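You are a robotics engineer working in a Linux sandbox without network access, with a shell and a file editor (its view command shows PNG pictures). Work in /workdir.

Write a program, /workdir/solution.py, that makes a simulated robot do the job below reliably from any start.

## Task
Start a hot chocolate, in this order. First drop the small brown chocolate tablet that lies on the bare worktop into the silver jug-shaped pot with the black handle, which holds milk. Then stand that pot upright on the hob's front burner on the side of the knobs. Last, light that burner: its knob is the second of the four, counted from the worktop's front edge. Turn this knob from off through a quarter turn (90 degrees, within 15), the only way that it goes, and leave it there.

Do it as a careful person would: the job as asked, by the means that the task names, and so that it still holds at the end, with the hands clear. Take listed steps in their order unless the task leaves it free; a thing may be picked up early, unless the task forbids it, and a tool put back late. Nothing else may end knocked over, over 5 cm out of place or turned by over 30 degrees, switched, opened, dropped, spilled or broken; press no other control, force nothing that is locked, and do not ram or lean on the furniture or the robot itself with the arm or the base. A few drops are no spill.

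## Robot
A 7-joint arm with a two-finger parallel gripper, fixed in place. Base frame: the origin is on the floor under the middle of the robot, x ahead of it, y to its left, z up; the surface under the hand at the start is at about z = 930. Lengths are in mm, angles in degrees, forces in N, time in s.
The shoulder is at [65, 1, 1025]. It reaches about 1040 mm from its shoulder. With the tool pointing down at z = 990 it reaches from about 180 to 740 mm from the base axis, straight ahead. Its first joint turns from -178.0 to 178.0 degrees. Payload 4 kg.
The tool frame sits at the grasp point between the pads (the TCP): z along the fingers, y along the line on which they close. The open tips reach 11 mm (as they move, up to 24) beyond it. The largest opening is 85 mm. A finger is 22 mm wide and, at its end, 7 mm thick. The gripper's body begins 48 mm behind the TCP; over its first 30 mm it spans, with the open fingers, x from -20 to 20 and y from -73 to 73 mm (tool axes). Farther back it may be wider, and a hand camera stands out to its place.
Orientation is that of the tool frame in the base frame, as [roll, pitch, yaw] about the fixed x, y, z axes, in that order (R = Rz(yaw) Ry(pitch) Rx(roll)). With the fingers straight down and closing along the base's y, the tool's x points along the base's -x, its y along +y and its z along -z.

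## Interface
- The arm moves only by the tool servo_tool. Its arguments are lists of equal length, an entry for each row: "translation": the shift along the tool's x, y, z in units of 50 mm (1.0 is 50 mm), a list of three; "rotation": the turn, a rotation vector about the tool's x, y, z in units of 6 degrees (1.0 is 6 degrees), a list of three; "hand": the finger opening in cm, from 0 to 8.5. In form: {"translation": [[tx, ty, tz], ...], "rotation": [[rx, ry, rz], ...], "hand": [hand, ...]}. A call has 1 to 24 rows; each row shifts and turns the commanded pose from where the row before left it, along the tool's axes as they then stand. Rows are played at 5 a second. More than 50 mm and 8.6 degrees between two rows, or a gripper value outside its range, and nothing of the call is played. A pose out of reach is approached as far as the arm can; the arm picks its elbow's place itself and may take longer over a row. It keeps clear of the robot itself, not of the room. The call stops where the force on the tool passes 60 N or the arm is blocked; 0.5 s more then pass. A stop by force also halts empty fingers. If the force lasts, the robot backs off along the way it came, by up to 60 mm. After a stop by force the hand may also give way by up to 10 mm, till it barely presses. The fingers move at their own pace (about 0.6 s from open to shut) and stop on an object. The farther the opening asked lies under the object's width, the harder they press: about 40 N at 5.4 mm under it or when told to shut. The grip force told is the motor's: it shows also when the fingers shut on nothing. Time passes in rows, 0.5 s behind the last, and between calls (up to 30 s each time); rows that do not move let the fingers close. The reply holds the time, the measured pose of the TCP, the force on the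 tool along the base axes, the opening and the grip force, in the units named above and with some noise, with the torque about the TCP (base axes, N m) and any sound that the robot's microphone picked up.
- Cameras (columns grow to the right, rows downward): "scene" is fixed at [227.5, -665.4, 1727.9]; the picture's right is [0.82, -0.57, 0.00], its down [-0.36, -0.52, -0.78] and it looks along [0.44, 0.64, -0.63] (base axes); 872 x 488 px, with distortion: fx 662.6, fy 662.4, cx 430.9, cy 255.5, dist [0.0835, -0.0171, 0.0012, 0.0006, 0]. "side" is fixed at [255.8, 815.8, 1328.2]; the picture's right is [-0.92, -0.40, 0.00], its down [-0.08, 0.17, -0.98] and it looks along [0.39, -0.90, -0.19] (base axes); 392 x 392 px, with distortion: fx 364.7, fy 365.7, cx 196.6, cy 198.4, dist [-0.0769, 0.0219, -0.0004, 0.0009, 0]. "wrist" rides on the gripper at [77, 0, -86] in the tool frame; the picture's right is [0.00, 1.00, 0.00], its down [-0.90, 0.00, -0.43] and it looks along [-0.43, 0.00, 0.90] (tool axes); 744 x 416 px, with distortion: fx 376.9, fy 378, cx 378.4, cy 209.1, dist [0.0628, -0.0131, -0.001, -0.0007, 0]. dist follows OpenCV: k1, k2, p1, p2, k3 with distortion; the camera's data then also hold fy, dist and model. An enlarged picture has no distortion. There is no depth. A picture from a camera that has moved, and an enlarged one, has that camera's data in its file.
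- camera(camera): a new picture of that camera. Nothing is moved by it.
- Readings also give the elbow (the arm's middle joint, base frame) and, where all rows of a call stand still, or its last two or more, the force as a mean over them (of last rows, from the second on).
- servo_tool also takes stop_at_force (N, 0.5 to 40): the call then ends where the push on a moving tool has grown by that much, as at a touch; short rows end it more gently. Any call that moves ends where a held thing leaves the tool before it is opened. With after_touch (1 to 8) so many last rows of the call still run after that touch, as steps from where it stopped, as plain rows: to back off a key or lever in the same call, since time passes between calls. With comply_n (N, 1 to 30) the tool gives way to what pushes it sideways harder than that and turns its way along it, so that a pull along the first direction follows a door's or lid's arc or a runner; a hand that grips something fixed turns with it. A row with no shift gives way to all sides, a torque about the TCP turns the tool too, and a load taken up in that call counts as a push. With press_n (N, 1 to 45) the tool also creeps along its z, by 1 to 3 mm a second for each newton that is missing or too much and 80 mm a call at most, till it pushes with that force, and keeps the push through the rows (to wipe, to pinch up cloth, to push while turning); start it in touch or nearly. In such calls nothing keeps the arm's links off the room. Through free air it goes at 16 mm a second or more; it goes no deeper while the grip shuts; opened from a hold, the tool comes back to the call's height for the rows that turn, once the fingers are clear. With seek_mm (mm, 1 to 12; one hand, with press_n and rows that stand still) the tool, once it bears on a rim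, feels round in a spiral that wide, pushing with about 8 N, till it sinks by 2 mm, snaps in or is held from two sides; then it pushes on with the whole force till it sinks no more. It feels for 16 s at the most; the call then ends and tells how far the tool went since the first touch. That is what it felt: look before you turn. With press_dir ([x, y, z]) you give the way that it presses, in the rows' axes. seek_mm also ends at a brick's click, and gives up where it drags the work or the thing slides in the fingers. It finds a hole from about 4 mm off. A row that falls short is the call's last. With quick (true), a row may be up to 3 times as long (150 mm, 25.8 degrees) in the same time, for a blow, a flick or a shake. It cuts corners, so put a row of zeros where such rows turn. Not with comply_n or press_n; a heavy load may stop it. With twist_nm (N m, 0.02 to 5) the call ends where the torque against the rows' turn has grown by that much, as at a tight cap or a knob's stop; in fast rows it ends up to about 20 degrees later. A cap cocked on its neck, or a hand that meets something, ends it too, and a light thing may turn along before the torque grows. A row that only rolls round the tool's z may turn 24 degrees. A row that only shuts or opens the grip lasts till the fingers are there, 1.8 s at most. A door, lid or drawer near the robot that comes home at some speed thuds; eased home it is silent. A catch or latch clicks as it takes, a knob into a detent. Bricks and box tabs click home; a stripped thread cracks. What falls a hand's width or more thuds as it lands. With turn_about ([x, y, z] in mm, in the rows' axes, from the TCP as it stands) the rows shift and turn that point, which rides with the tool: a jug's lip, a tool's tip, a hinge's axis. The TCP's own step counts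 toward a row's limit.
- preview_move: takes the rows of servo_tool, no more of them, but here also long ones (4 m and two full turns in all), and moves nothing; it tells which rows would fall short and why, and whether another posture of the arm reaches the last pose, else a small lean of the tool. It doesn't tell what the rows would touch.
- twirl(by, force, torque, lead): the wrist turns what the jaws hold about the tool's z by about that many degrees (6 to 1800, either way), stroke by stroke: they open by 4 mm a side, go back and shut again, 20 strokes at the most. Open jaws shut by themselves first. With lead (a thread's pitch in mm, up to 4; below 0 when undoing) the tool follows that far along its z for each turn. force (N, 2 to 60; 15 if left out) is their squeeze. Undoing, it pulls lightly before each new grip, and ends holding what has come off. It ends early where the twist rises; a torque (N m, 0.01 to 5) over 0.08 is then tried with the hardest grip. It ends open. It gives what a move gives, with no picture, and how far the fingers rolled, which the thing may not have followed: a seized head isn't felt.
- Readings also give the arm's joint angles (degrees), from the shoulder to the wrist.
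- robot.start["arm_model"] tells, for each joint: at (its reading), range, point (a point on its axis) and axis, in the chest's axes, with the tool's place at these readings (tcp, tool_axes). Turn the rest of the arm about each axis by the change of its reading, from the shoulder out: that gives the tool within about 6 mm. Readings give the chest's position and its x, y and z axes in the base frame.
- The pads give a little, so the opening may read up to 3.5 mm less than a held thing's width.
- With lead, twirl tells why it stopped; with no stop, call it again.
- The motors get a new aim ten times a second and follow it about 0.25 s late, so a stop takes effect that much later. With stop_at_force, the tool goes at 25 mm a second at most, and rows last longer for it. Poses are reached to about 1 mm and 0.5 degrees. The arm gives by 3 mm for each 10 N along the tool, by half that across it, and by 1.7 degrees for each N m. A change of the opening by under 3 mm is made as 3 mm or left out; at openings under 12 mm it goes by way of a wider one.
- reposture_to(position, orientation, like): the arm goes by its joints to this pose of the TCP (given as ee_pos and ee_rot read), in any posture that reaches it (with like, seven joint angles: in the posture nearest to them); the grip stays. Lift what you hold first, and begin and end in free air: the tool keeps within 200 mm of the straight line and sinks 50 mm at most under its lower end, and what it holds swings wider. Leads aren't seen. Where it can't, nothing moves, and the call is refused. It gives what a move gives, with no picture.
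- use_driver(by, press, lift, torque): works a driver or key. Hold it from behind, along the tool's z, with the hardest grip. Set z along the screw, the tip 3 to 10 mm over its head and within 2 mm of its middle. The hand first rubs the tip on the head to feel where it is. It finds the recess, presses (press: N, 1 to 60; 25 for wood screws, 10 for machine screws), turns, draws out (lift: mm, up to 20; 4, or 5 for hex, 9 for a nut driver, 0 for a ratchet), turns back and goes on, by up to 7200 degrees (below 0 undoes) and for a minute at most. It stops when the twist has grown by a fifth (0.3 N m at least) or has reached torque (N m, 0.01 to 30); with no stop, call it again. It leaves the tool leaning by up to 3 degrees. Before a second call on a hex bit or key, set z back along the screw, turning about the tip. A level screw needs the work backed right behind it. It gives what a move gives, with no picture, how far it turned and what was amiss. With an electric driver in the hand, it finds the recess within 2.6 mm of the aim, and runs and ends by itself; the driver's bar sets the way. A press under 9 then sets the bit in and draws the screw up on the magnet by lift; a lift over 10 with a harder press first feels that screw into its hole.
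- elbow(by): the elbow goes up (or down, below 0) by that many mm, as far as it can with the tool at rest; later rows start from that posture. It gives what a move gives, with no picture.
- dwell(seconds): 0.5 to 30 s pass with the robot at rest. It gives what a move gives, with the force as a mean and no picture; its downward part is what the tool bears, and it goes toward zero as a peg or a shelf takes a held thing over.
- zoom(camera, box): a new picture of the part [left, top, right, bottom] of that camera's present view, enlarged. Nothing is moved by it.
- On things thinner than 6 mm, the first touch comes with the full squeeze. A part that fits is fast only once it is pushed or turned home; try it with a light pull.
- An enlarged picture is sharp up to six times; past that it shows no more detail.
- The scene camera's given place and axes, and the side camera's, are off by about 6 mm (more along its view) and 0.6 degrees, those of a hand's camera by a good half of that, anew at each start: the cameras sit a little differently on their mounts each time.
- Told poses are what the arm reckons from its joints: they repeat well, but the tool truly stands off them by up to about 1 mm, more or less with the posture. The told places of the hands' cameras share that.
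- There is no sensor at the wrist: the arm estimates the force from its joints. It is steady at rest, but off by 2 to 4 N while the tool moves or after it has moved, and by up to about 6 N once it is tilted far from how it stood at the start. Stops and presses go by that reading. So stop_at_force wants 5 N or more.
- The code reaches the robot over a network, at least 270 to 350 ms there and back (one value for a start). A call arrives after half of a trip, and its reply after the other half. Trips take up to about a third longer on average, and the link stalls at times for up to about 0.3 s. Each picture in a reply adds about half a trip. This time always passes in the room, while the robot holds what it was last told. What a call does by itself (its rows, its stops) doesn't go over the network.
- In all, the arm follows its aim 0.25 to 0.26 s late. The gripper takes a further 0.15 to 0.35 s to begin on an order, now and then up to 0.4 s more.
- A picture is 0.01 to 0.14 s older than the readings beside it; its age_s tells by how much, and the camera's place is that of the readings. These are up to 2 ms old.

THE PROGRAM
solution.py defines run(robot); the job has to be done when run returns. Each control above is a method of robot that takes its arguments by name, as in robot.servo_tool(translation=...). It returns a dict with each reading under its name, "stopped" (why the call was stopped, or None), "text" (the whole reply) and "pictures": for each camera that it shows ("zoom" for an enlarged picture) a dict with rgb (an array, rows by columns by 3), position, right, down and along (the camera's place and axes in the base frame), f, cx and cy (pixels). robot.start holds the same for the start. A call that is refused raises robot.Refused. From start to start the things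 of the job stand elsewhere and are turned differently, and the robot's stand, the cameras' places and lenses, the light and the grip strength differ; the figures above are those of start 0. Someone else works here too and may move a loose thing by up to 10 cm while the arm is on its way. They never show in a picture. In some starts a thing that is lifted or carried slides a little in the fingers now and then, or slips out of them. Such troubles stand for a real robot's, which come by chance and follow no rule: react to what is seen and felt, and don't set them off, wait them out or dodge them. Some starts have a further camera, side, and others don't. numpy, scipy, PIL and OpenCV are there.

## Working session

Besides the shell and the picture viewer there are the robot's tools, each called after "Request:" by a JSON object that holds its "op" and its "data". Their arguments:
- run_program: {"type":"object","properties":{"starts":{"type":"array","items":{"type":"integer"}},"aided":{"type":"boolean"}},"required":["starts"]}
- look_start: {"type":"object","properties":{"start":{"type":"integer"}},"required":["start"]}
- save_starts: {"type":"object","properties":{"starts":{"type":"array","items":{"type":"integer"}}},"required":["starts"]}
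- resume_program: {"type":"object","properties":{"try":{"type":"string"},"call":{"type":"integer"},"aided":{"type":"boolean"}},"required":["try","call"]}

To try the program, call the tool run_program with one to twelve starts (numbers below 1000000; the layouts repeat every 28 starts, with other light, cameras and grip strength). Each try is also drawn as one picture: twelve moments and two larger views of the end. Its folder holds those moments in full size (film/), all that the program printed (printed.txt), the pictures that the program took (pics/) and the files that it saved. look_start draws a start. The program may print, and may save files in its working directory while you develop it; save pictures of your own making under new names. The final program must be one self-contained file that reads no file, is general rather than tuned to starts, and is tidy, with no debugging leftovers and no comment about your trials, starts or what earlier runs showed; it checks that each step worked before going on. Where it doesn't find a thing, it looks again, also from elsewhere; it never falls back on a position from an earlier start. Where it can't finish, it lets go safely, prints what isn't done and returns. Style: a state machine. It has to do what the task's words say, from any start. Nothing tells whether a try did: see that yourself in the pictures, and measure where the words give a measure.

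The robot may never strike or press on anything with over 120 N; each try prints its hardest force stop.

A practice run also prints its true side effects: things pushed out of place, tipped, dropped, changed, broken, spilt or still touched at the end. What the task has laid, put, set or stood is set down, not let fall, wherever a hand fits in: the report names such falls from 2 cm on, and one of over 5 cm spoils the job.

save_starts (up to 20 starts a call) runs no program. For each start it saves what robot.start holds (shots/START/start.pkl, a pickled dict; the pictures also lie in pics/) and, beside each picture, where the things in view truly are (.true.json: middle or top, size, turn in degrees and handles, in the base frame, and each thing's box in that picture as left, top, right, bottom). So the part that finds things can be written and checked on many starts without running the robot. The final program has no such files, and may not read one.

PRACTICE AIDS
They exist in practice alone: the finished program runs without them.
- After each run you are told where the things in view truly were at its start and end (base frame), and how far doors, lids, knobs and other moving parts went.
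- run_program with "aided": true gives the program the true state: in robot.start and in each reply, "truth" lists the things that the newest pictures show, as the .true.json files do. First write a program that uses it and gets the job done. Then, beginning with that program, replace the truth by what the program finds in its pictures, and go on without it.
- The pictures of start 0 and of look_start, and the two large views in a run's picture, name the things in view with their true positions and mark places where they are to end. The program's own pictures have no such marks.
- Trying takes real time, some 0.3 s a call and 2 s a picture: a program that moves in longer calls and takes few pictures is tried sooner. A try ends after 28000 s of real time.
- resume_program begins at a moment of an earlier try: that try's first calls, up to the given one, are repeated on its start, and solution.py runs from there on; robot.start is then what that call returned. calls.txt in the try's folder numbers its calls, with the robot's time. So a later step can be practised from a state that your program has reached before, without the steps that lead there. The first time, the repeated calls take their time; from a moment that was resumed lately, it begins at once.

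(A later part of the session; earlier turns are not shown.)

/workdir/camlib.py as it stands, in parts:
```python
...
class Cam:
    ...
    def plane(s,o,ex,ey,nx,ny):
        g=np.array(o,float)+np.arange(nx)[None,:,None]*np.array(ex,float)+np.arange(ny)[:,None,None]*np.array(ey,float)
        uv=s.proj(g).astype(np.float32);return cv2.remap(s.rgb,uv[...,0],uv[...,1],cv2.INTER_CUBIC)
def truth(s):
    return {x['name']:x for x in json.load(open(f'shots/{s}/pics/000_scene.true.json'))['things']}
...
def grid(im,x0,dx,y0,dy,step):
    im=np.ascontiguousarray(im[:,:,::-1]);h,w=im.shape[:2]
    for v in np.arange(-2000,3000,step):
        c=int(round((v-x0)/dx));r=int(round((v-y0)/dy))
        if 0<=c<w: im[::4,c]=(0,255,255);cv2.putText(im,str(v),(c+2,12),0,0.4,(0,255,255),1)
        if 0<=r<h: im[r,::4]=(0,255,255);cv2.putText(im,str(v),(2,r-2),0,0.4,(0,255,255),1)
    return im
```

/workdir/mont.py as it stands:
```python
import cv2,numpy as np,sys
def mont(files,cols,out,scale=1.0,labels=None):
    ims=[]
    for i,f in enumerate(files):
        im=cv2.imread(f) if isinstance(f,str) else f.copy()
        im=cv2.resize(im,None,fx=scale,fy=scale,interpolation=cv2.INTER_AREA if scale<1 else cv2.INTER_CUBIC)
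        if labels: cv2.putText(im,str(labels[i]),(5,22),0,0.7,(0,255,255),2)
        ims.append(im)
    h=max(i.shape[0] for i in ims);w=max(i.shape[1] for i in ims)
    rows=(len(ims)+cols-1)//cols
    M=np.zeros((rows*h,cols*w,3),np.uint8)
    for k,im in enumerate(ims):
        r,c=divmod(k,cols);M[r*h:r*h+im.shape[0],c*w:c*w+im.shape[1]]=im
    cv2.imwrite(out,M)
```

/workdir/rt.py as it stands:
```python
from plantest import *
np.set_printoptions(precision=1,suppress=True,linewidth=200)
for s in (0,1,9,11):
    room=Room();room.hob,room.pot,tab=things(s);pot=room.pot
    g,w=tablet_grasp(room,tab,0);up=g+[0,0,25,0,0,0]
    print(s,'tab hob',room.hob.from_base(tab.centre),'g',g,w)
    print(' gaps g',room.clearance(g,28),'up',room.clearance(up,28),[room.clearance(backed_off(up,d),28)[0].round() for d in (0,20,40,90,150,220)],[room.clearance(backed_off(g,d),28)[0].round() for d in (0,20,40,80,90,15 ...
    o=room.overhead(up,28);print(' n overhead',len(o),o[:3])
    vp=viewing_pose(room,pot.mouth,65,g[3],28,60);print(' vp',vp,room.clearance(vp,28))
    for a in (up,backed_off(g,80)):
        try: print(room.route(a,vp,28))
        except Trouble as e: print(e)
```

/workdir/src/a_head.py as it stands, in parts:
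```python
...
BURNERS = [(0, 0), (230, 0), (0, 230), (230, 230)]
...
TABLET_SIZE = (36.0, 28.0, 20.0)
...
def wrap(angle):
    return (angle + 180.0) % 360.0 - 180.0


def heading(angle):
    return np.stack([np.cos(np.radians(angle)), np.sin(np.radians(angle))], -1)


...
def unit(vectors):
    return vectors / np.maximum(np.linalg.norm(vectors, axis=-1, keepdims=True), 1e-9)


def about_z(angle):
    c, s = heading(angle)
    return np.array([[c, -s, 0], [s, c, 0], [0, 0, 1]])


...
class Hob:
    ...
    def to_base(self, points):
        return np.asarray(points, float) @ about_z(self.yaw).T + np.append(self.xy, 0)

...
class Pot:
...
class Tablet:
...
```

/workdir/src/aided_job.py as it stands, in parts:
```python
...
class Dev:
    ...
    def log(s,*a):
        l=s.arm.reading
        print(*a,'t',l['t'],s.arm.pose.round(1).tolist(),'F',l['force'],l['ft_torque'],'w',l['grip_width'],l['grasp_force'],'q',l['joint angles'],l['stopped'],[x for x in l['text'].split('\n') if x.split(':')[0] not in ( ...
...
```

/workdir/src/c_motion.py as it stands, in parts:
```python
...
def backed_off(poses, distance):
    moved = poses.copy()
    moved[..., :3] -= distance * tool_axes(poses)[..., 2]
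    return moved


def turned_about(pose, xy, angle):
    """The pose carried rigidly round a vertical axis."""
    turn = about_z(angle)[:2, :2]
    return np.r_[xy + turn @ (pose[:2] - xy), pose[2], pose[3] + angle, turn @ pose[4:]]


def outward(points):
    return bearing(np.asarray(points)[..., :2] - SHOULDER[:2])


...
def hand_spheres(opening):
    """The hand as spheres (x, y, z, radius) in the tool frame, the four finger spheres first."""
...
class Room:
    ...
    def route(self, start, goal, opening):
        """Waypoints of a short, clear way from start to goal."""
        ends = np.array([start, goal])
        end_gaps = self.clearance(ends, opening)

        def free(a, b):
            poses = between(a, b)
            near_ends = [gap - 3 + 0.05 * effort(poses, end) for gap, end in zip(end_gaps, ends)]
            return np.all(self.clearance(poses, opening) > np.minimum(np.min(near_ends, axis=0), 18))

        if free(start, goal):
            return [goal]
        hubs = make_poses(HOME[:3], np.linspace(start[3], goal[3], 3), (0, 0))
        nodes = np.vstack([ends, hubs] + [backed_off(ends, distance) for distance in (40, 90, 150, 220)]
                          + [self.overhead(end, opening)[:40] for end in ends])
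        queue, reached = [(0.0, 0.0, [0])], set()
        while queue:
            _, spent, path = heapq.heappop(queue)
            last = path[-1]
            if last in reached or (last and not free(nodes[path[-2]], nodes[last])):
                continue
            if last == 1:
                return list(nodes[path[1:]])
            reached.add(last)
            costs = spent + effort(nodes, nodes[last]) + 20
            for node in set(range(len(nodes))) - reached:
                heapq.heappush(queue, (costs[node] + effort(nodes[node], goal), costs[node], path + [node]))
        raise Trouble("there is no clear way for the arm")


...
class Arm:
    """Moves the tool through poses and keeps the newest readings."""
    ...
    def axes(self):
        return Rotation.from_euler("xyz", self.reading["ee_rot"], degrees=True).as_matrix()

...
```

```bash
cd /workdir && python - <<'E'
s=open('src/c_motion.py').read()
s=s.replace('''def turned_about(pose, xy, angle):''','''def drawn_in(poses, distance):
    """The poses moved level toward the robot."""
    moved = poses.copy()
    moved[..., :2] -= distance * heading(outward(poses))
    return moved


def turned_about(pose, xy, angle):''')
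s=s.replace('''        nodes = np.vstack([ends, hubs] + [backed_off(ends, distance) for distance in (40, 90, 150, 220)]
''','''        retreats = [retreat(ends, distance) for retreat in (backed_off, drawn_in) for distance in (40, 90, 150, 220)]
        nodes = np.vstack([ends, hubs] + retreats
''')
open('src/c_motion.py','w').write(s)
E
python rt.py | grep -v gaps; python plantest.py
```

```text
0 tab hob [ 123. -537.  940.] g [ 808.1 -329.2  956.9  -16.    38.5  -11. ] 36.0
 n overhead 31 [[ 753.2 -305.  1060.   -16.    36.6  -16.1]
 [ 753.2 -305.  1146.   -16.    36.6  -16.1]
 [ 753.2 -305.  1171.   -16.    36.6  -16.1]]
 vp [ 550.  -218.6 1161.   -16.     0.    -0. ] [46.]
[array([ 771.5, -313.1,  981.9,  -16. ,   38.5,  -11. ]), array([ 698.3, -280.8, 1146. ,  -16. ,   27.5,  -12.1]), array([ 550. , -218.6, 1161. ,  -16. ,    0. ,   -0. ])]
[array([ 704. , -290.3, 1146. ,  -16. ,   27.3,  -12.3]), array([ 550. , -218.6, 1161. ,  -16. ,    0. ,   -0. ])]
1 tab hob [ 167. -611.  940.] g [ 749.7 -356.2  955.6    1.    50.     0.9] 36.0
 n overhead 30 [[ 643.1 -301.2 1060.     1.    35.5  -18.4]
 [ 589.8 -273.6 1060.     1.    26.7  -13.8]
 [ 643.1 -301.2 1146.     1.    35.5  -18.4]]
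 vp [ 469.9 -157.2 1161.     1.     0.    -0. ] [37.3]
[array([ 669.8, -314.9,  980.6,    1. ,   50. ,    0.9]), array([ 536.5, -246.1, 1146. ,    1. ,    8.9,   -4.6]), array([ 469.9, -157.2, 1161. ,    1. ,    0. ,   -0. ])]
[array([ 532. , -268.3, 1146. ,    1. ,   17.4,   -9.9]), array([ 469.9, -157.2, 1161. ,    1. ,    0. ,   -0. ])]
9 tab hob [ 157. -569.  940.] g [ 842.1 -306.8  955.6  -36.    40.5  -29.4] 36.0
 n overhead 41 [[ 730.4 -263.  1060.   -36.    37.2  -14.6]
 [ 730.4 -263.  1060.   -36.    27.9  -11. ]
 [ 674.5 -241.1 1060.   -36.    37.2  -14.6]]
 vp [ 513.7  -76.7 1161.   -36.     0.    -0. ] [46.]
[array([ 804.8, -292.2,  980.6,  -36. ,   40.5,  -29.4]), array([ 674.5, -241.1, 1060. ,  -36. ,   27.9,  -11. ]), array([ 513.7,  -76.7, 1161. ,  -36. ,    0. ,   -0. ])]
[array([ 513.7,  -76.7, 1161. ,  -36. ,    0. ,   -0. ])]
11 tab hob [ 185. -526.  940.] g [ 818.9 -326.2  955.6   25.    45.3   21.1] 28.0
 n overhead 32 [[ 708.6 -278.8 1060.    25.    36.7  -15.8]
 [ 653.5 -255.1 1060.    25.    27.6  -11.8]
 [ 653.5 -255.1 1060.    25.    36.7  -15.8]]
 vp [ 473.7 -150.7 1161.    25.     0.    -0. ] [46.]
[array([ 736.2, -290.6,  980.6,   25. ,   45.3,   21.1]), array([ 543.3, -207.7, 1146. ,   25. ,    9.2,   -3.9]), array([ 473.7, -150.7, 1161. ,   25. ,    0. ,   -0. ])]
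[array([ 473.7, -150.7, 1171. ,   25. ,    0. ,   -0. ]), array([ 473.7, -150.7, 1161. ,   25. ,    0. ,   -0. ])]
0 v [98. 15.  2.] [-82.  15.   2.] tab [957. -16.  38. -11.] 36.0 skew 0 [39.] pot [66. 10. -4.] 42 h 105 knob [978.   0.   9.   0.] 26.0 [1, 1, 2, 3, 1] 0.6
1 v [104.  15.   4.] [-76.  15.   4.] tab [956.   1.  50.   1.] 36.0 skew 0 [23.] pot [79. 11. -2.] 36 h 163 knob [976.   0.   0.   0.] 30.0 [1, 1, 2, 3, 1] 0.6
2 v [103.  15.   3.] [-77.  15.   3.] tab [955. -76.   0.   0.] 28.0 skew 0 [46.] pot [ 14.   3. -11.] 100 h 5 knob [977.   0.   3.   0.] 29.0 [1, 1, 3, 1, 1] 0.8
3 v [99. 15.  2.] [-81.  15.   2.] tab [955. -49.   0.   0.] 28.0 skew 0 [46.] pot [-91.  11.  -0.] 2 h -135 knob [976.   0.   0.   0.] 30.0 [1, 1, 2, 2, 1] 0.9
4 v [99. 15.  2.] [-81.  15.   2.] tab [956. -78.   1.  -5.] 28.0 skew 0 [47.] pot [-112.   10.   -4.] 41 h 16 knob [977.   0.   3.   0.] 29.0 [1, 1, 2, 2, 1] 0.7
5 v [99. 15.  2.] [-81.  15.   2.] tab [956. -22.  -5.   2.] 28.0 skew 0 [47.] pot [-57.   9.   6.] -12 h 159 knob [976.   0.   0.   0.] 30.0 [1, 1, 1, 3, 1] 0.5
6 v [ 45.  11. -11.] [-135.   11.  -11.] tab [956. -52.   3.  -4.] 28.0 skew 0 [47.] pot [ 13.   2. -11.] 43 h 105 knob [977. -45.   4.  -5.] 28.0 [1, 1, 2, 2, 1] 0.7
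7 v [99. 15.  2.] [-81.  15.   2.] tab [958. -58. -13.  21.] 28.0 skew 0 [45.] pot [-104.   11.   -3.] 33 h 33 knob [977.   0.   3.   0.] 29.0 [1, 1, 2, 2, 1] 0.7
8 v [98. 15.  2.] [-82.  15.   2.] tab [956.  21.   5.   2.] 28.0 skew 0 [47.] pot [-39.   7.   9.] -33 h 155 knob [978.   0.   9.   0.] 26.0 [1, 1, 1, 2, 1] 0.4
9 v [102.  15.   3.] [-78.  15.   3.] tab [956. -36.  40. -29.] 36.0 skew 8 [23.] pot [-100.   11.   -2.] 31 h 48 knob [978.   0.   9.   1.] 26.0 [1, 1, 1, 2, 1] 0.5
10 v [104.  15.   4.] [-76.  15.   4.] tab [955. -42.   0.   0.] 28.0 skew 0 [46.] pot [-59.   9.   6.] -5 h 157 knob [976.   0.   0.   0.] 30.0 [1, 1, 1, 3, 1] 0.5
11 v [99. 15.  2.] [-81.  15.   2.] tab [956.  25.  45.  21.] 28.0 skew -8 [23.] pot [90. 11. -0.] 19 h 154 knob [977.   0.   3.   0.] 29.0 [1, 1, 2, 3, 1] 0.4
12 v [94. 15.  1.] [-86.  15.   1.] tab [956. -55.  -3.   4.] 28.0 skew 0 [47.] pot [-114.   10.   -4.] 38 h 64 knob [977.   0.   3.  -0.] 29.0 [1, 1, 2, 3, 1] 0.7
13 v [99. 15.  2.] [-81.  15.   2.] tab [957.  10.  10.   2.] 36.0 skew 0 [24.] pot [33.  6. -9.] 78 h 4 knob [976.   0.   0.   0.] 30.0 [1, 1, 1, 2, 1] 0.5
14 v [94. 15.  1.] [-86.  15.   1.] tab [955. -56.   0.   0.] 28.0 skew 0 [46.] pot [-135.    8.   -8.] 61 h 2 knob [976.   0.   0.  -0.] 30.0 [1, 1, 2, 2, 1] 0.8
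15 v [147.   8.  13.] [-33.   8.  13.] tab [956.  -3.  50.  -3.] 28.0 skew 0 [23.] pot [46.  8. -8.] 111 h 2 knob [977.  45.   4.   5.] 28.0 [1, 1, 1, 3, 1] 0.5
16 v [103.  15.   3.] [-77.  15.   3.] tab [955.  38.   0.   0.] 28.0 skew 0 [46.] pot [67. 10. -4.] 46 h 61 knob [977.   0.   3.   0.] 29.0 [1, 1, 2, 2, 1] 1.0
17 v [102.  15.   3.] [-78.  15.   3.] tab [956. -39.  39. -31.] 28.0 skew 0 [23.] pot [-110.   10.   -4.] 42 h 161 knob [978.   0.   9.   1.] 26.0 [1, 1, 1, 3, 1] 0.4
18 v [94. 15.  1.] [-86.  15.   1.] tab [957.  -6.  10.  -1.] 36.0 skew 0 [47.] pot [69. 10. -4.] 34 h 34 knob [978.   0.   9.  -0.] 26.0 [1, 1, 1, 2, 1] 0.5
19 v [99. 15.  2.] [-81.  15.   2.] tab [957.   3.  35.   2.] 36.0 skew 0 [41.] pot [67. 10. -4.] 43 h 96 knob [977.   0.   3.   0.] 29.0 [1, 1, 1, 1, 1] 0.4
20 v [99. 15.  2.] [-81.  15.   2.] tab [957.  -5.  40.  -3.] 28.0 skew 0 [39.] pot [  6.   1. -11.] 105 h -1 knob [976.   0.   0.   0.] 30.0 [1, 1, 2, 3, 1] 0.6
21 v [98. 15.  2.] [-82.  15.   2.] tab [957. -32.   8.  -5.] 28.0 skew 0 [47.] pot [-113.   10.   -4.] 41 h 77 knob [978.   0.   9.   0.] 26.0 [1, 1, 2, 2, 1] 1.2
22 v [102.  15.   3.] [-78.  15.   3.] tab [956.  -8.   5.  -1.] 36.0 skew 0 [47.] pot [71. 10. -4.] 41 h 36 knob [978.   0.   9.   1.] 26.0 [1, 1, 2, 2, 1] 1.1
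23 v [98. 15.  2.] [-82.  15.   2.] tab [956.  15.   5.   1.] 28.0 skew 0 [47.] pot [86. 11. -1.] -8 h -142 knob [978.   0.   9.   0.] 26.0 [1, 1, 2, 1, 1] 1.1
24 v [103.  15.   3.] [-77.  15.   3.] tab [956.  -3.  50.  -3.] 36.0 skew 0 [23.] pot [70. 10. -4.] 43 h 90 knob [977.   0.   3.   0.] 29.0 [1, 1, 1, 3, 1] 0.6
25 v [99. 15.  2.] [-81.  15.   2.] tab [955.  71.   0.   0.] 28.0 skew 0 [46.] pot [45.  8. -8.] 64 h 3 knob [977.   0.   3.   0.] 29.0 [1, 1, 1, 3, 1] 0.6
26 v [103.  15.   3.] [-77.  15.   3.] tab [955.  -5.   0.   0.] 36.0 skew 0 [46.] pot [73. 11. -3.] 40 h 31 knob [977.   0.   3.   0.] 29.0 [1, 1, 2, 2, 1] 1.0
27 v [104.  15.   4.] [-76.  15.   4.] tab [956.  42.  37.  33.] 28.0 skew 0 [23.] pot [75. 11. -3.] 41 h 13 knob [976.   0.   0.   0.] 30.0 [1, 1, 2, 2, 1] 0.6
```

```bash
cd /workdir && cat > data.py <<'E'
import glob,pickle,numpy as np,cv2
def dev(label=None,runs='runs/00[5-9]_start*'):
    out=[]
    for f in sorted(glob.glob(runs+'/v*.pkl')):
        if label is None or f[:-4].split('_')[-1] in (label if isinstance(label,(list,tuple)) else [label]):
            d=pickle.load(open(f,'rb'));d['file']=f;d['name']=f.split('/')[1].replace('_start','s')[1:]+':'+f.split('/')[-1][1:-4];out.append(d)
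    return out
def shot(s,cam='scene'):
    from camlib import truth
    p=pickle.load(open(f'shots/{s}/start.pkl','rb'))
    return dict(pic=p['pictures'][cam],truth=truth(s),name=f'shot{s}',reading=p,cam=cam,label='start')
def bgr(d): return np.ascontiguousarray(d['pic']['rgb'][:,:,::-1])
E
python - <<'E'
from data import *;from mont import mont
D=dev('home');mont([bgr(d) for d in D[:12]],3,'v/m.png',0.72,[d['name'] for d in D])
D=dev(None,'runs/006_start4');print([d['name'] for d in D]);D=[d for d in D if d['cam']=='wrist'];mont([bgr(d) for d in D],4,'v/m2.png',0.65,[d['name'] for d in D])
print({k:(v if k!='rgb' else v.shape) for k,v in D[0]['pic'].items()})
E
```

```text
['06s4:01_home', '06s4:02_hob', '06s4:03_hob', '06s4:04_potview', '06s4:05_tabpre', '06s4:06_tabnear', '06s4:07_tabheld', '06s4:08_over', '06s4:09_in', '06s4:10_dropped', '06s4:11_prepot', '06s4:12_gripped', '06s4:13_lifted', '06s4:14_carried', '06s4:15_down', '06s4:16_placed', '06s4:17_knob0', '06s4:18_placedscene', '06s4:19_knob1']
{'position': array([ 607.1,  163.9, 1210. ]), 'right': array([0.9531, 0.1519, 0.262 ]), 'down': array([ 0.0289, -0.9068,  0.4206]), 'along': array([ 0.3014, -0.3933, -0.8687]), 'f': 376.9, 'cx': 378.4, 'cy': 209.1, 'fy': 378.0, 'dist': array([ 0.0628, -0.0131, -0.001 , -0.0007,  0.    ]), 'model': 'radial', 'age_s': 0.044, 'rgb': (416, 744, 3)}
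```

View /workdir/v/m.png

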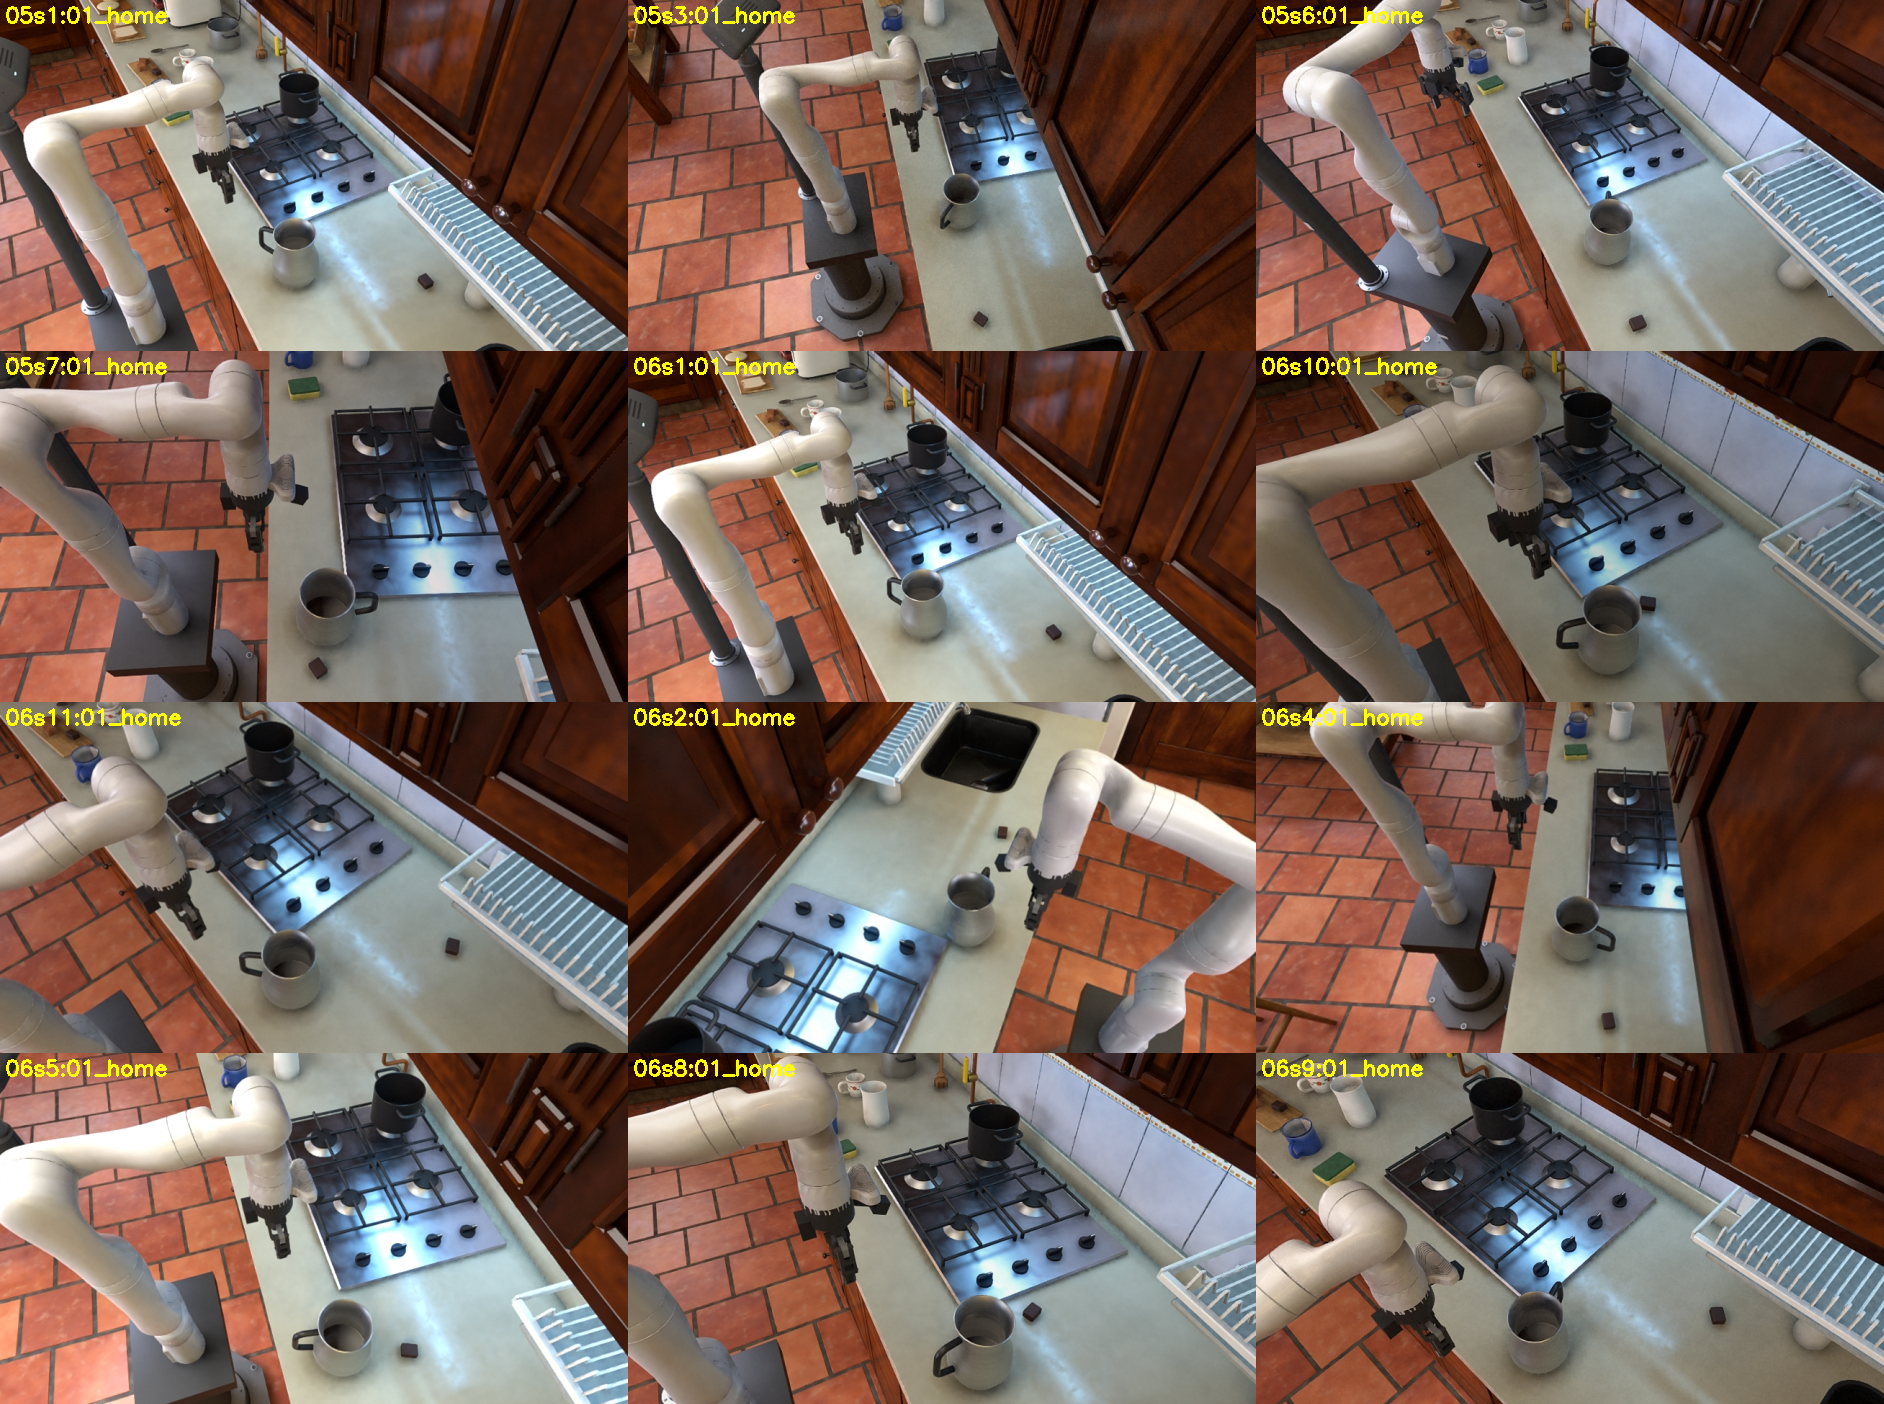

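View /workdir/v/m2.png

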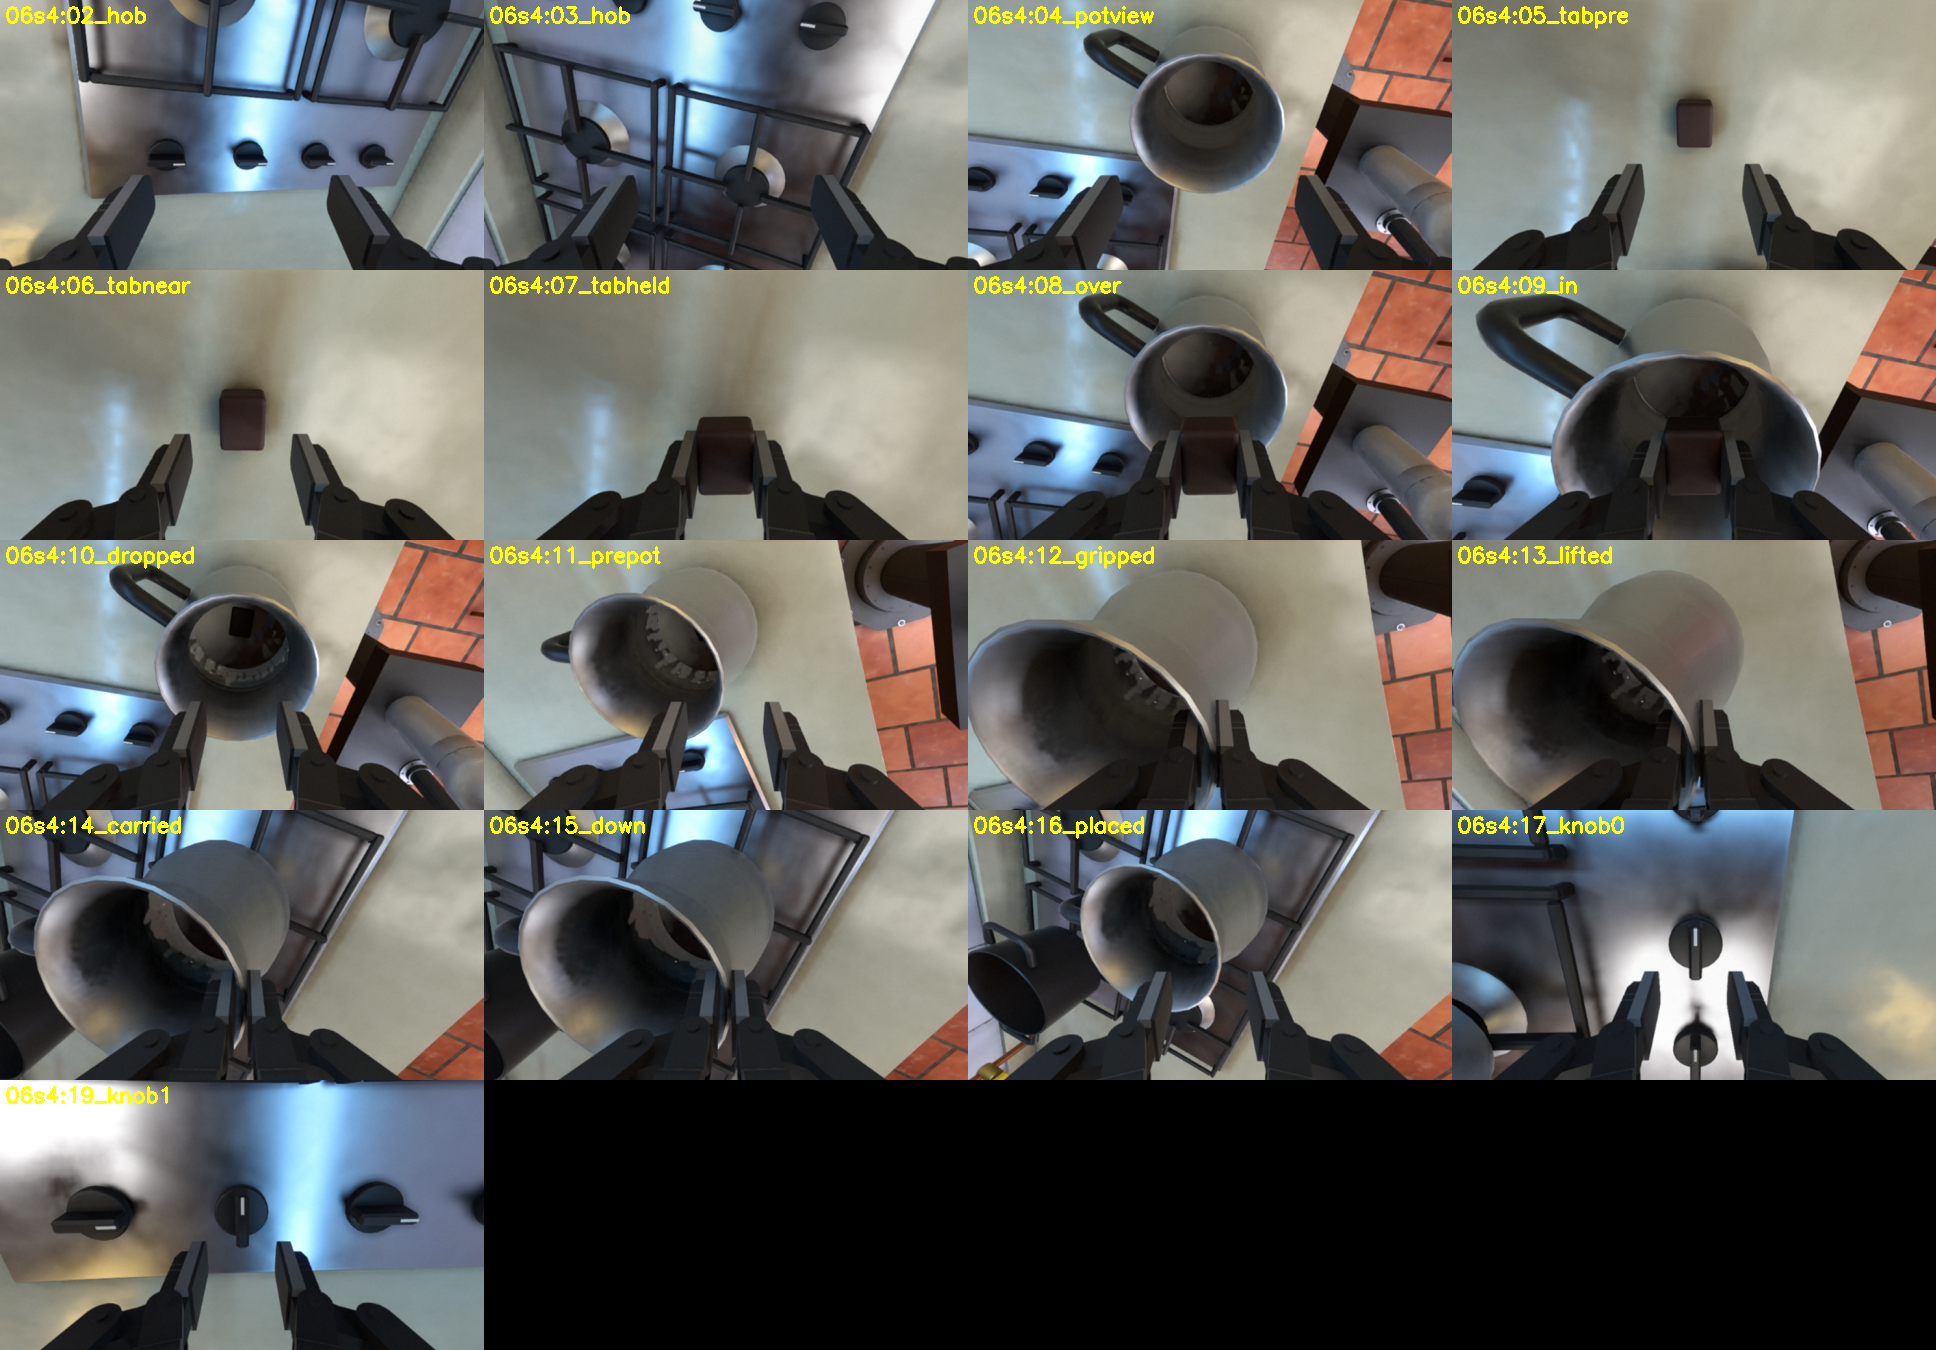

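```bash
cd /workdir && python - <<'E'
from data import *
np.set_printoptions(precision=3,suppress=True,linewidth=200)
for s in range(0,40,3):
    p=pickle.load(open(f'shots/{s}/start.pkl','rb'))['pictures']
    print(s,[(k,v['rgb'].shape[:2],round(v['f']),v.get('model'),np.array(v.get('dist',[0]))[:2].tolist()) for k,v in p.items()])
print({(k,v.get('model'),v['rgb'].shape, len(v.get('dist',[]))) for s in range(40) for k,v in pickle.load(open(f'shots/{s}/start.pkl','rb'))['pictures'].items()})
E
python - <<'E'
from data import *;from camlib import *;from mont import mont
D=dev('hob');out=[]
for z in (970,976):
  acc=0;n=0
  for d in D:
    b=d['truth']['front right burner'];a=np.radians(b['yaw']+180);ex=np.array([np.cos(a),np.sin(a),0]);ey=np.array([-np.sin(a),np.cos(a),0])
    o=np.array(b['top'][:2]+[z])-130*ex+150*ey
    im=Cam(d['pic']).plane(o,ex*.5,-ey*.5,960,800).astype(float);m=(im.sum(2)>0)[...,None];acc=acc+np.log(im+10)*m;n=n+m
  im=np.exp(acc/np.maximum(n,1));im=np.clip(im*1.6,0,255).astype(np.uint8);out.append(grid(im,-130,.5,150,-.5,50))
mont(out,2,'v/m.png')
E
```

```text
0 [('scene', (488, 872), 663, 'radial', [0.0835, -0.0171]), ('wrist', (416, 744), 377, 'radial', [0.0628, -0.0131]), ('side', (392, 392), 365, 'radial', [-0.0769, 0.0219])]
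3 [('scene', (488, 872), 629, 'radial', [0.0835, -0.0171]), ('wrist', (416, 744), 377, 'radial', [0.0628, -0.0131]), ('side', (392, 392), 484, 'radial', [-0.0769, 0.0219])]
6 [('scene', (488, 872), 502, 'radial', [0.0835, -0.0171]), ('wrist', (416, 744), 377, 'radial', [0.0628, -0.0131]), ('side', (392, 392), 365, 'radial', [-0.0769, 0.0219])]
9 [('scene', (488, 872), 671, 'radial', [0.0835, -0.0171]), ('wrist', (416, 744), 377, 'radial', [0.0628, -0.0131]), ('side', (392, 392), 348, 'radial', [-0.0769, 0.0219])]
12 [('scene', (488, 872), 671, 'radial', [0.0835, -0.0171]), ('wrist', (416, 744), 377, 'radial', [0.0628, -0.0131]), ('side', (392, 392), 484, 'radial', [-0.0769, 0.0219])]
15 [('scene', (488, 872), 621, 'radial', [0.0835, -0.0171]), ('wrist', (416, 744), 377, 'radial', [0.0628, -0.0131]), ('side', (392, 392), 484, 'radial', [-0.0769, 0.0219])]
18 [('scene', (488, 872), 639, 'radial', [0.0835, -0.0171]), ('wrist', (416, 744), 377, 'radial', [0.0628, -0.0131]), ('side', (392, 392), 359, 'radial', [-0.0769, 0.0219])]
21 [('scene', (488, 872), 467, 'radial', [0.0835, -0.0171]), ('wrist', (416, 744), 377, 'radial', [0.0628, -0.0131]), ('side', (392, 392), 484, 'radial', [-0.0769, 0.0219])]
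24 [('scene', (488, 872), 534, 'radial', [0.0835, -0.0171]), ('wrist', (416, 744), 377, 'radial', [0.0628, -0.0131]), ('side', (392, 392), 393, 'radial', [-0.0769, 0.0219])]
27 [('scene', (488, 872), 654, 'radial', [0.0835, -0.0171]), ('wrist', (416, 744), 377, 'radial', [0.0628, -0.0131]), ('side', (392, 392), 376, 'radial', [-0.0769, 0.0219])]
30 [('scene', (488, 872), 496, 'radial', [0.0835, -0.0171]), ('wrist', (416, 744), 377, 'radial', [0.0628, -0.0131]), ('side', (392, 392), 342, 'radial', [-0.0769, 0.0219])]
33 [('scene', (488, 872), 609, 'radial', [0.0835, -0.0171]), ('wrist', (416, 744), 377, 'radial', [0.0628, -0.0131]), ('side', (392, 392), 404, 'radial', [-0.0769, 0.0219])]
36 [('scene', (488, 872), 592, 'radial', [0.0835, -0.0171]), ('wrist', (416, 744), 377, 'radial', [0.0628, -0.0131]), ('side', (392, 392), 430, 'radial', [-0.0769, 0.0219])]
39 [('scene', (488, 872), 671, 'radial', [0.0835, -0.0171]), ('wrist', (416, 744), 377, 'radial', [0.0628, -0.0131]), ('side', (392, 392), 360, 'radial', [-0.0769, 0.0219])]
{('scene', 'radial', (488, 872, 3), 5), ('side', 'radial', (392, 392, 3), 5), ('wrist', 'radial', (416, 744, 3), 5)}
```

View /workdir/v/m.png

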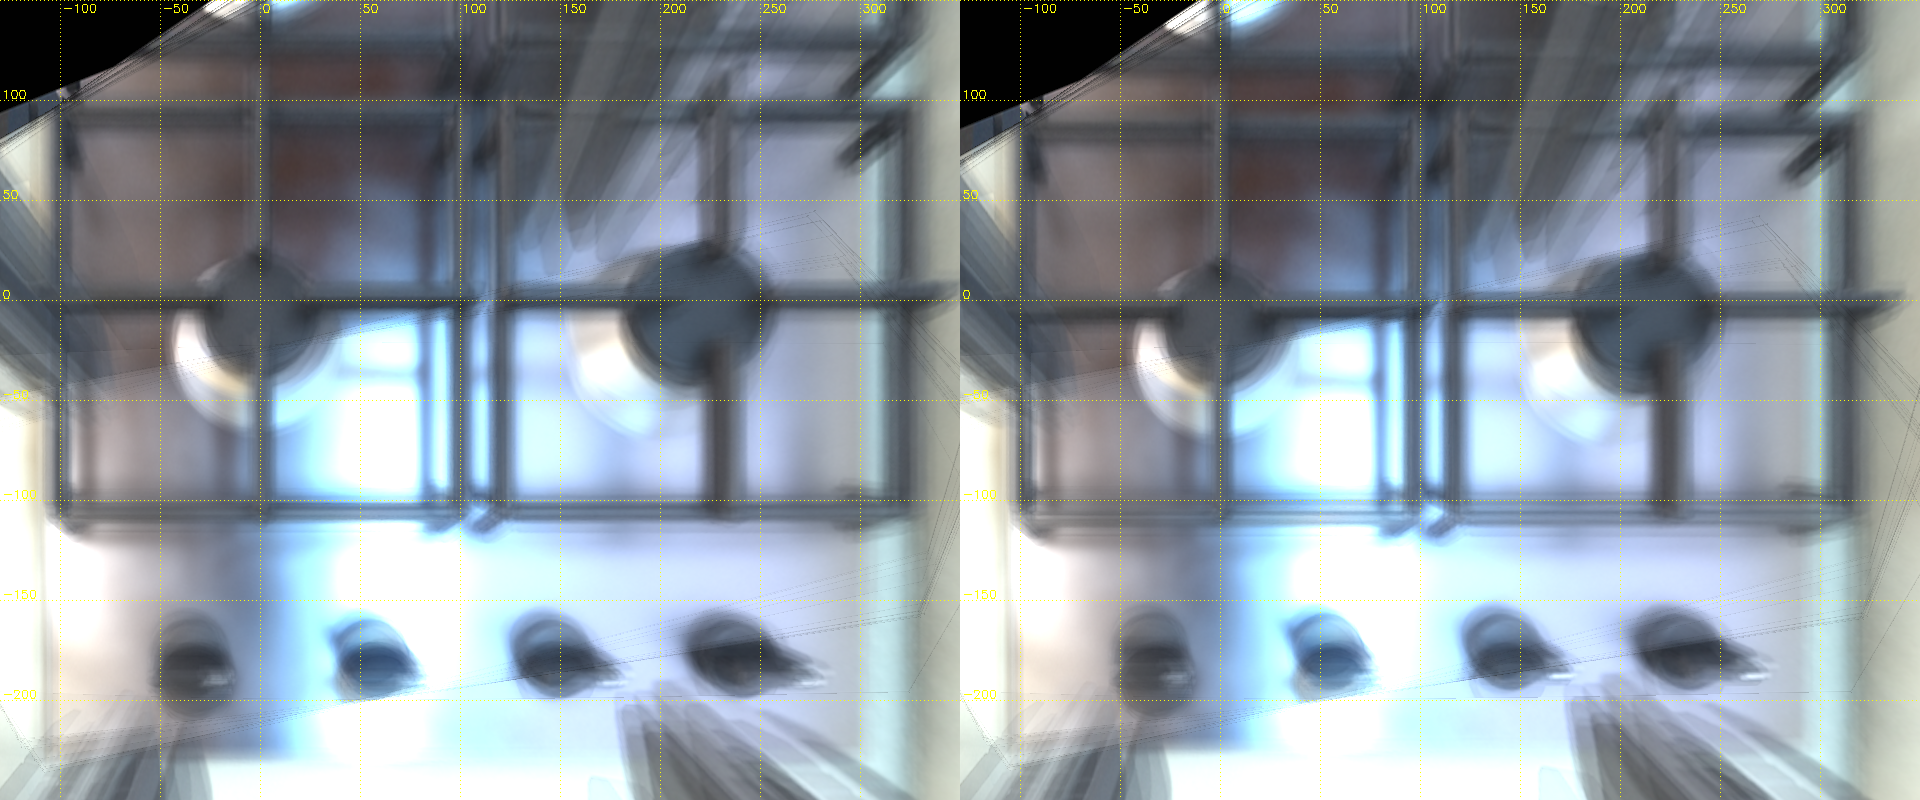

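```bash
cd /workdir && cat > src/b_vision.py <<'E'


# ---------------------------------------------------------------- pictures

class View:
    """A picture with the geometry of its camera, shifted by a known error of its mount."""

    def __init__(self, picture, shift=(0, 0, 0)):
        self.rgb = np.asarray(picture["rgb"], np.float32)
        self.axes = np.array([picture["right"], picture["down"], picture["along"]], float)
        self.position = np.array(picture["position"], float) + np.asarray(shift) @ self.axes
        self.focal = np.array([picture["f"], picture.get("fy", picture["f"])], float)
        self.centre = np.array([picture["cx"], picture["cy"]], float)
        self.dist = np.array(picture.get("dist", np.zeros(5)), float)
        self.shade = np.log(self.rgb.mean(2) + 12)
        self.clear = np.ones(self.shade.shape, np.float32)
        self.gradients = {}

    def project(self, points):
        local = (points - self.position) @ self.axes.T
        x, y = np.moveaxis(local[..., :2] / np.maximum(local[..., 2:], 1e-3), -1, 0)
        k1, k2, p1, p2, k3 = self.dist
        r2 = np.minimum(x * x + y * y, 2.0)
        gain = 1 + r2 * (k1 + r2 * (k2 + r2 * k3))
        x, y = np.clip(x, -3, 3), np.clip(y, -3, 3)
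        bent = np.stack([x * gain + 2 * p1 * x * y + p2 * (r2 + 2 * x * x),
                         y * gain + 2 * p2 * x * y + p1 * (r2 + 2 * y * y)], -1)
        return bent * self.focal + self.centre

    def hide(self, centres, radii):
        """Leave out the parts of the picture that these spheres cover."""
        depths = (centres - self.position) @ self.axes[2]
        for pixel, radius, depth in zip(self.project(centres), radii, depths):
            if depth > radius:
                cv2.circle(self.clear, tuple(int(v) for v in pixel), int(self.focal[0] * radius / depth), 0, -1)

    @staticmethod
    def sample(image, pixels):
        return map_coordinates(image, np.moveaxis(pixels[..., ::-1], -1, 0), order=1)

    def sees(self, points):
        return self.sample(self.clear, self.project(points)) > 0.99

    def steps(self, points, normals, blur):
        """How much lighter it gets along the normals and across them, and which points are in view."""
        if blur not in self.gradients:
            smooth = cv2.GaussianBlur(self.shade, (0, 0), blur) * 2.5 * np.hypot(blur, 0.8)
            self.gradients[blur] = np.gradient(smooth)[::-1]
        pixels = self.project(points)
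        sight = unit(points - self.position)
        tangent = unit(self.project(points + 0.1 * np.cross(sight, normals)) - pixels)
        seen = self.sample(self.clear, pixels) > 0.99
        gx, gy = (self.sample(image, pixels) * seen for image in self.gradients[blur])
        return gx * tangent[..., 1] - gy * tangent[..., 0], gx * tangent[..., 0] + gy * tangent[..., 1], seen


def climb(score, guess, spread, rounds=7, count=160):
    """The parameters of highest score near a guess, by rounds of ever closer trials."""
    noise = np.random.default_rng(0).standard_normal((rounds, count, len(guess)))
    best, spread = np.array(guess, float), np.array(spread, float)
    for draws in noise:
        trials = best + spread * draws
        trials[0] = best
        elite = trials[np.argsort(-score(trials))[:10]]
        best, spread = elite[0], 0.3 * spread + 0.6 * np.sqrt(np.mean((elite - elite[0]) ** 2, axis=0))
    return best


def placed(points, at, yaw):
    """Model points (n, 3) turned by each yaw (h) and set at each place (h, 3)."""
    c, s = heading(yaw).T[:, :, None]
    x, y, z = np.asarray(points, float).T
    return np.stack([c * x - s * y, s * x + c * y, z + 0 * c], -1) + at[:, None]


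def rod_outline(view, points, ways, radius):
    """Both edges of round rods as the camera sees them, with their outward normals."""
    side = unit(np.cross(ways, points - view.position))
    normals = np.concatenate([side, -side], -2)
    return np.concatenate([points, points], -2) + radius * normals, normals
E
cat > vt.py <<'E'
import numpy as np,pickle,time
exec(''.join(open(f'src/{n}.py').read() for n in ('a_head','b_vision','c_motion','d_plan')))
from data import *
from mont import mont
np.set_printoptions(precision=1,suppress=True,linewidth=200)
def thob(d):
    b=d['truth']['front right burner'];return Hob(np.array(b['top'][:2]),wrap(b['yaw']+180))
def tpot(d):
    p=d['truth']['chocolate pot'];return Pot(np.array(p['centre'][:2])+26.5*heading(p['yaw']),p['foot_top_z'][0],wrap(p['yaw']+180))
def ttab(d):
    t=d['truth']['chocolate tablet'];return Tablet(np.array(t['centre']),t['yaw'],TABLET_SIZE)
def darm(d):
    class R: start=d['reading']
    return Arm(R,None)
def mkview(d,shift=(0,0,0)):
    v=View(d['pic'],shift if d['cam']=='wrist' else (0,0,0));a=darm(d);sp=hand_spheres(a.width)
    if d['cam']=='wrist': sp=sp[:8]
    v.hide(a.position+sp[:,:3]@a.axes.T,sp[:,3]);return v
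def draw(im,v,pts,col,r=1,k=1):
    for u in v.project(np.asarray(pts,float).reshape(-1,3)):
        if abs(u).max()<5000: cv2.circle(im,tuple(int(round(x*16)) for x in (u+.5)*k-.5),int(r*16),col,-1,cv2.LINE_AA,4)
    return im
E
cat > t1.py <<'E'
from vt import *
D=dev('hob');V=[(mkview(d),thob(d)) for d in D]
def segs(a,z,kind):
    P=[];W=[]
    for b in BURNERS[:3]:
        for k in range(4):
            u=heading(90*k);w=heading(90*k+90)
            if kind=='frame':
                for t in np.r_[-80:-15:12,20:85:12]: P.append([*(b+a*u+t*w),z]);W.append([*w,0])
            else:
                for t in np.r_[55:92:6]: P.append([*(b+t*u),z]);W.append([*u,0])
    return np.array(P),np.array(W)
def sc(a,z,r,kind,blur=1.5):
    P,W=segs(a,z,kind);tot=0;n=0
    for v,h in V:
        p,nn=rod_outline(v,h.to_base(P),W@about_z(h.yaw).T,r);al,ac,se=v.steps(p,nn,blur);tot+=np.tanh(al/.5).sum();n+=se.sum()
    return tot/n
for kind in('frame','finger'):
    r=minimize(lambda x:-sc(*x,kind),[103,967 if kind=='frame' else 975,4],method='Nelder-Mead',options=dict(initial_simplex=np.array([103,967 if kind=='frame' else 975,4])+np.r_[np.zeros((1,3)),np.diag([2,3,1])],xatol=.1,fatol=1e-4));print(kind,r.x,-r.fun)
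out=[]
for d,(v,h) in list(zip(D,V))[:6]:
    im=bgr(d);im[v.clear<.5]//=2;im[v.clear<.5,2]+=60
    draw(im,v,h.to_base(segs(103,967,'frame')[0]),(0,255,0),1.5);draw(im,v,h.to_base(segs(103,975,'f')[0]),(0,255,255),1.5);out.append(im)
mont(out,2,'v/m.png')
E
python t1.py
```

```text
frame [102.9 960.7   4.3] 0.32187849921646416
finger [105.2 969.1   4.9] 0.32496170002485153
```

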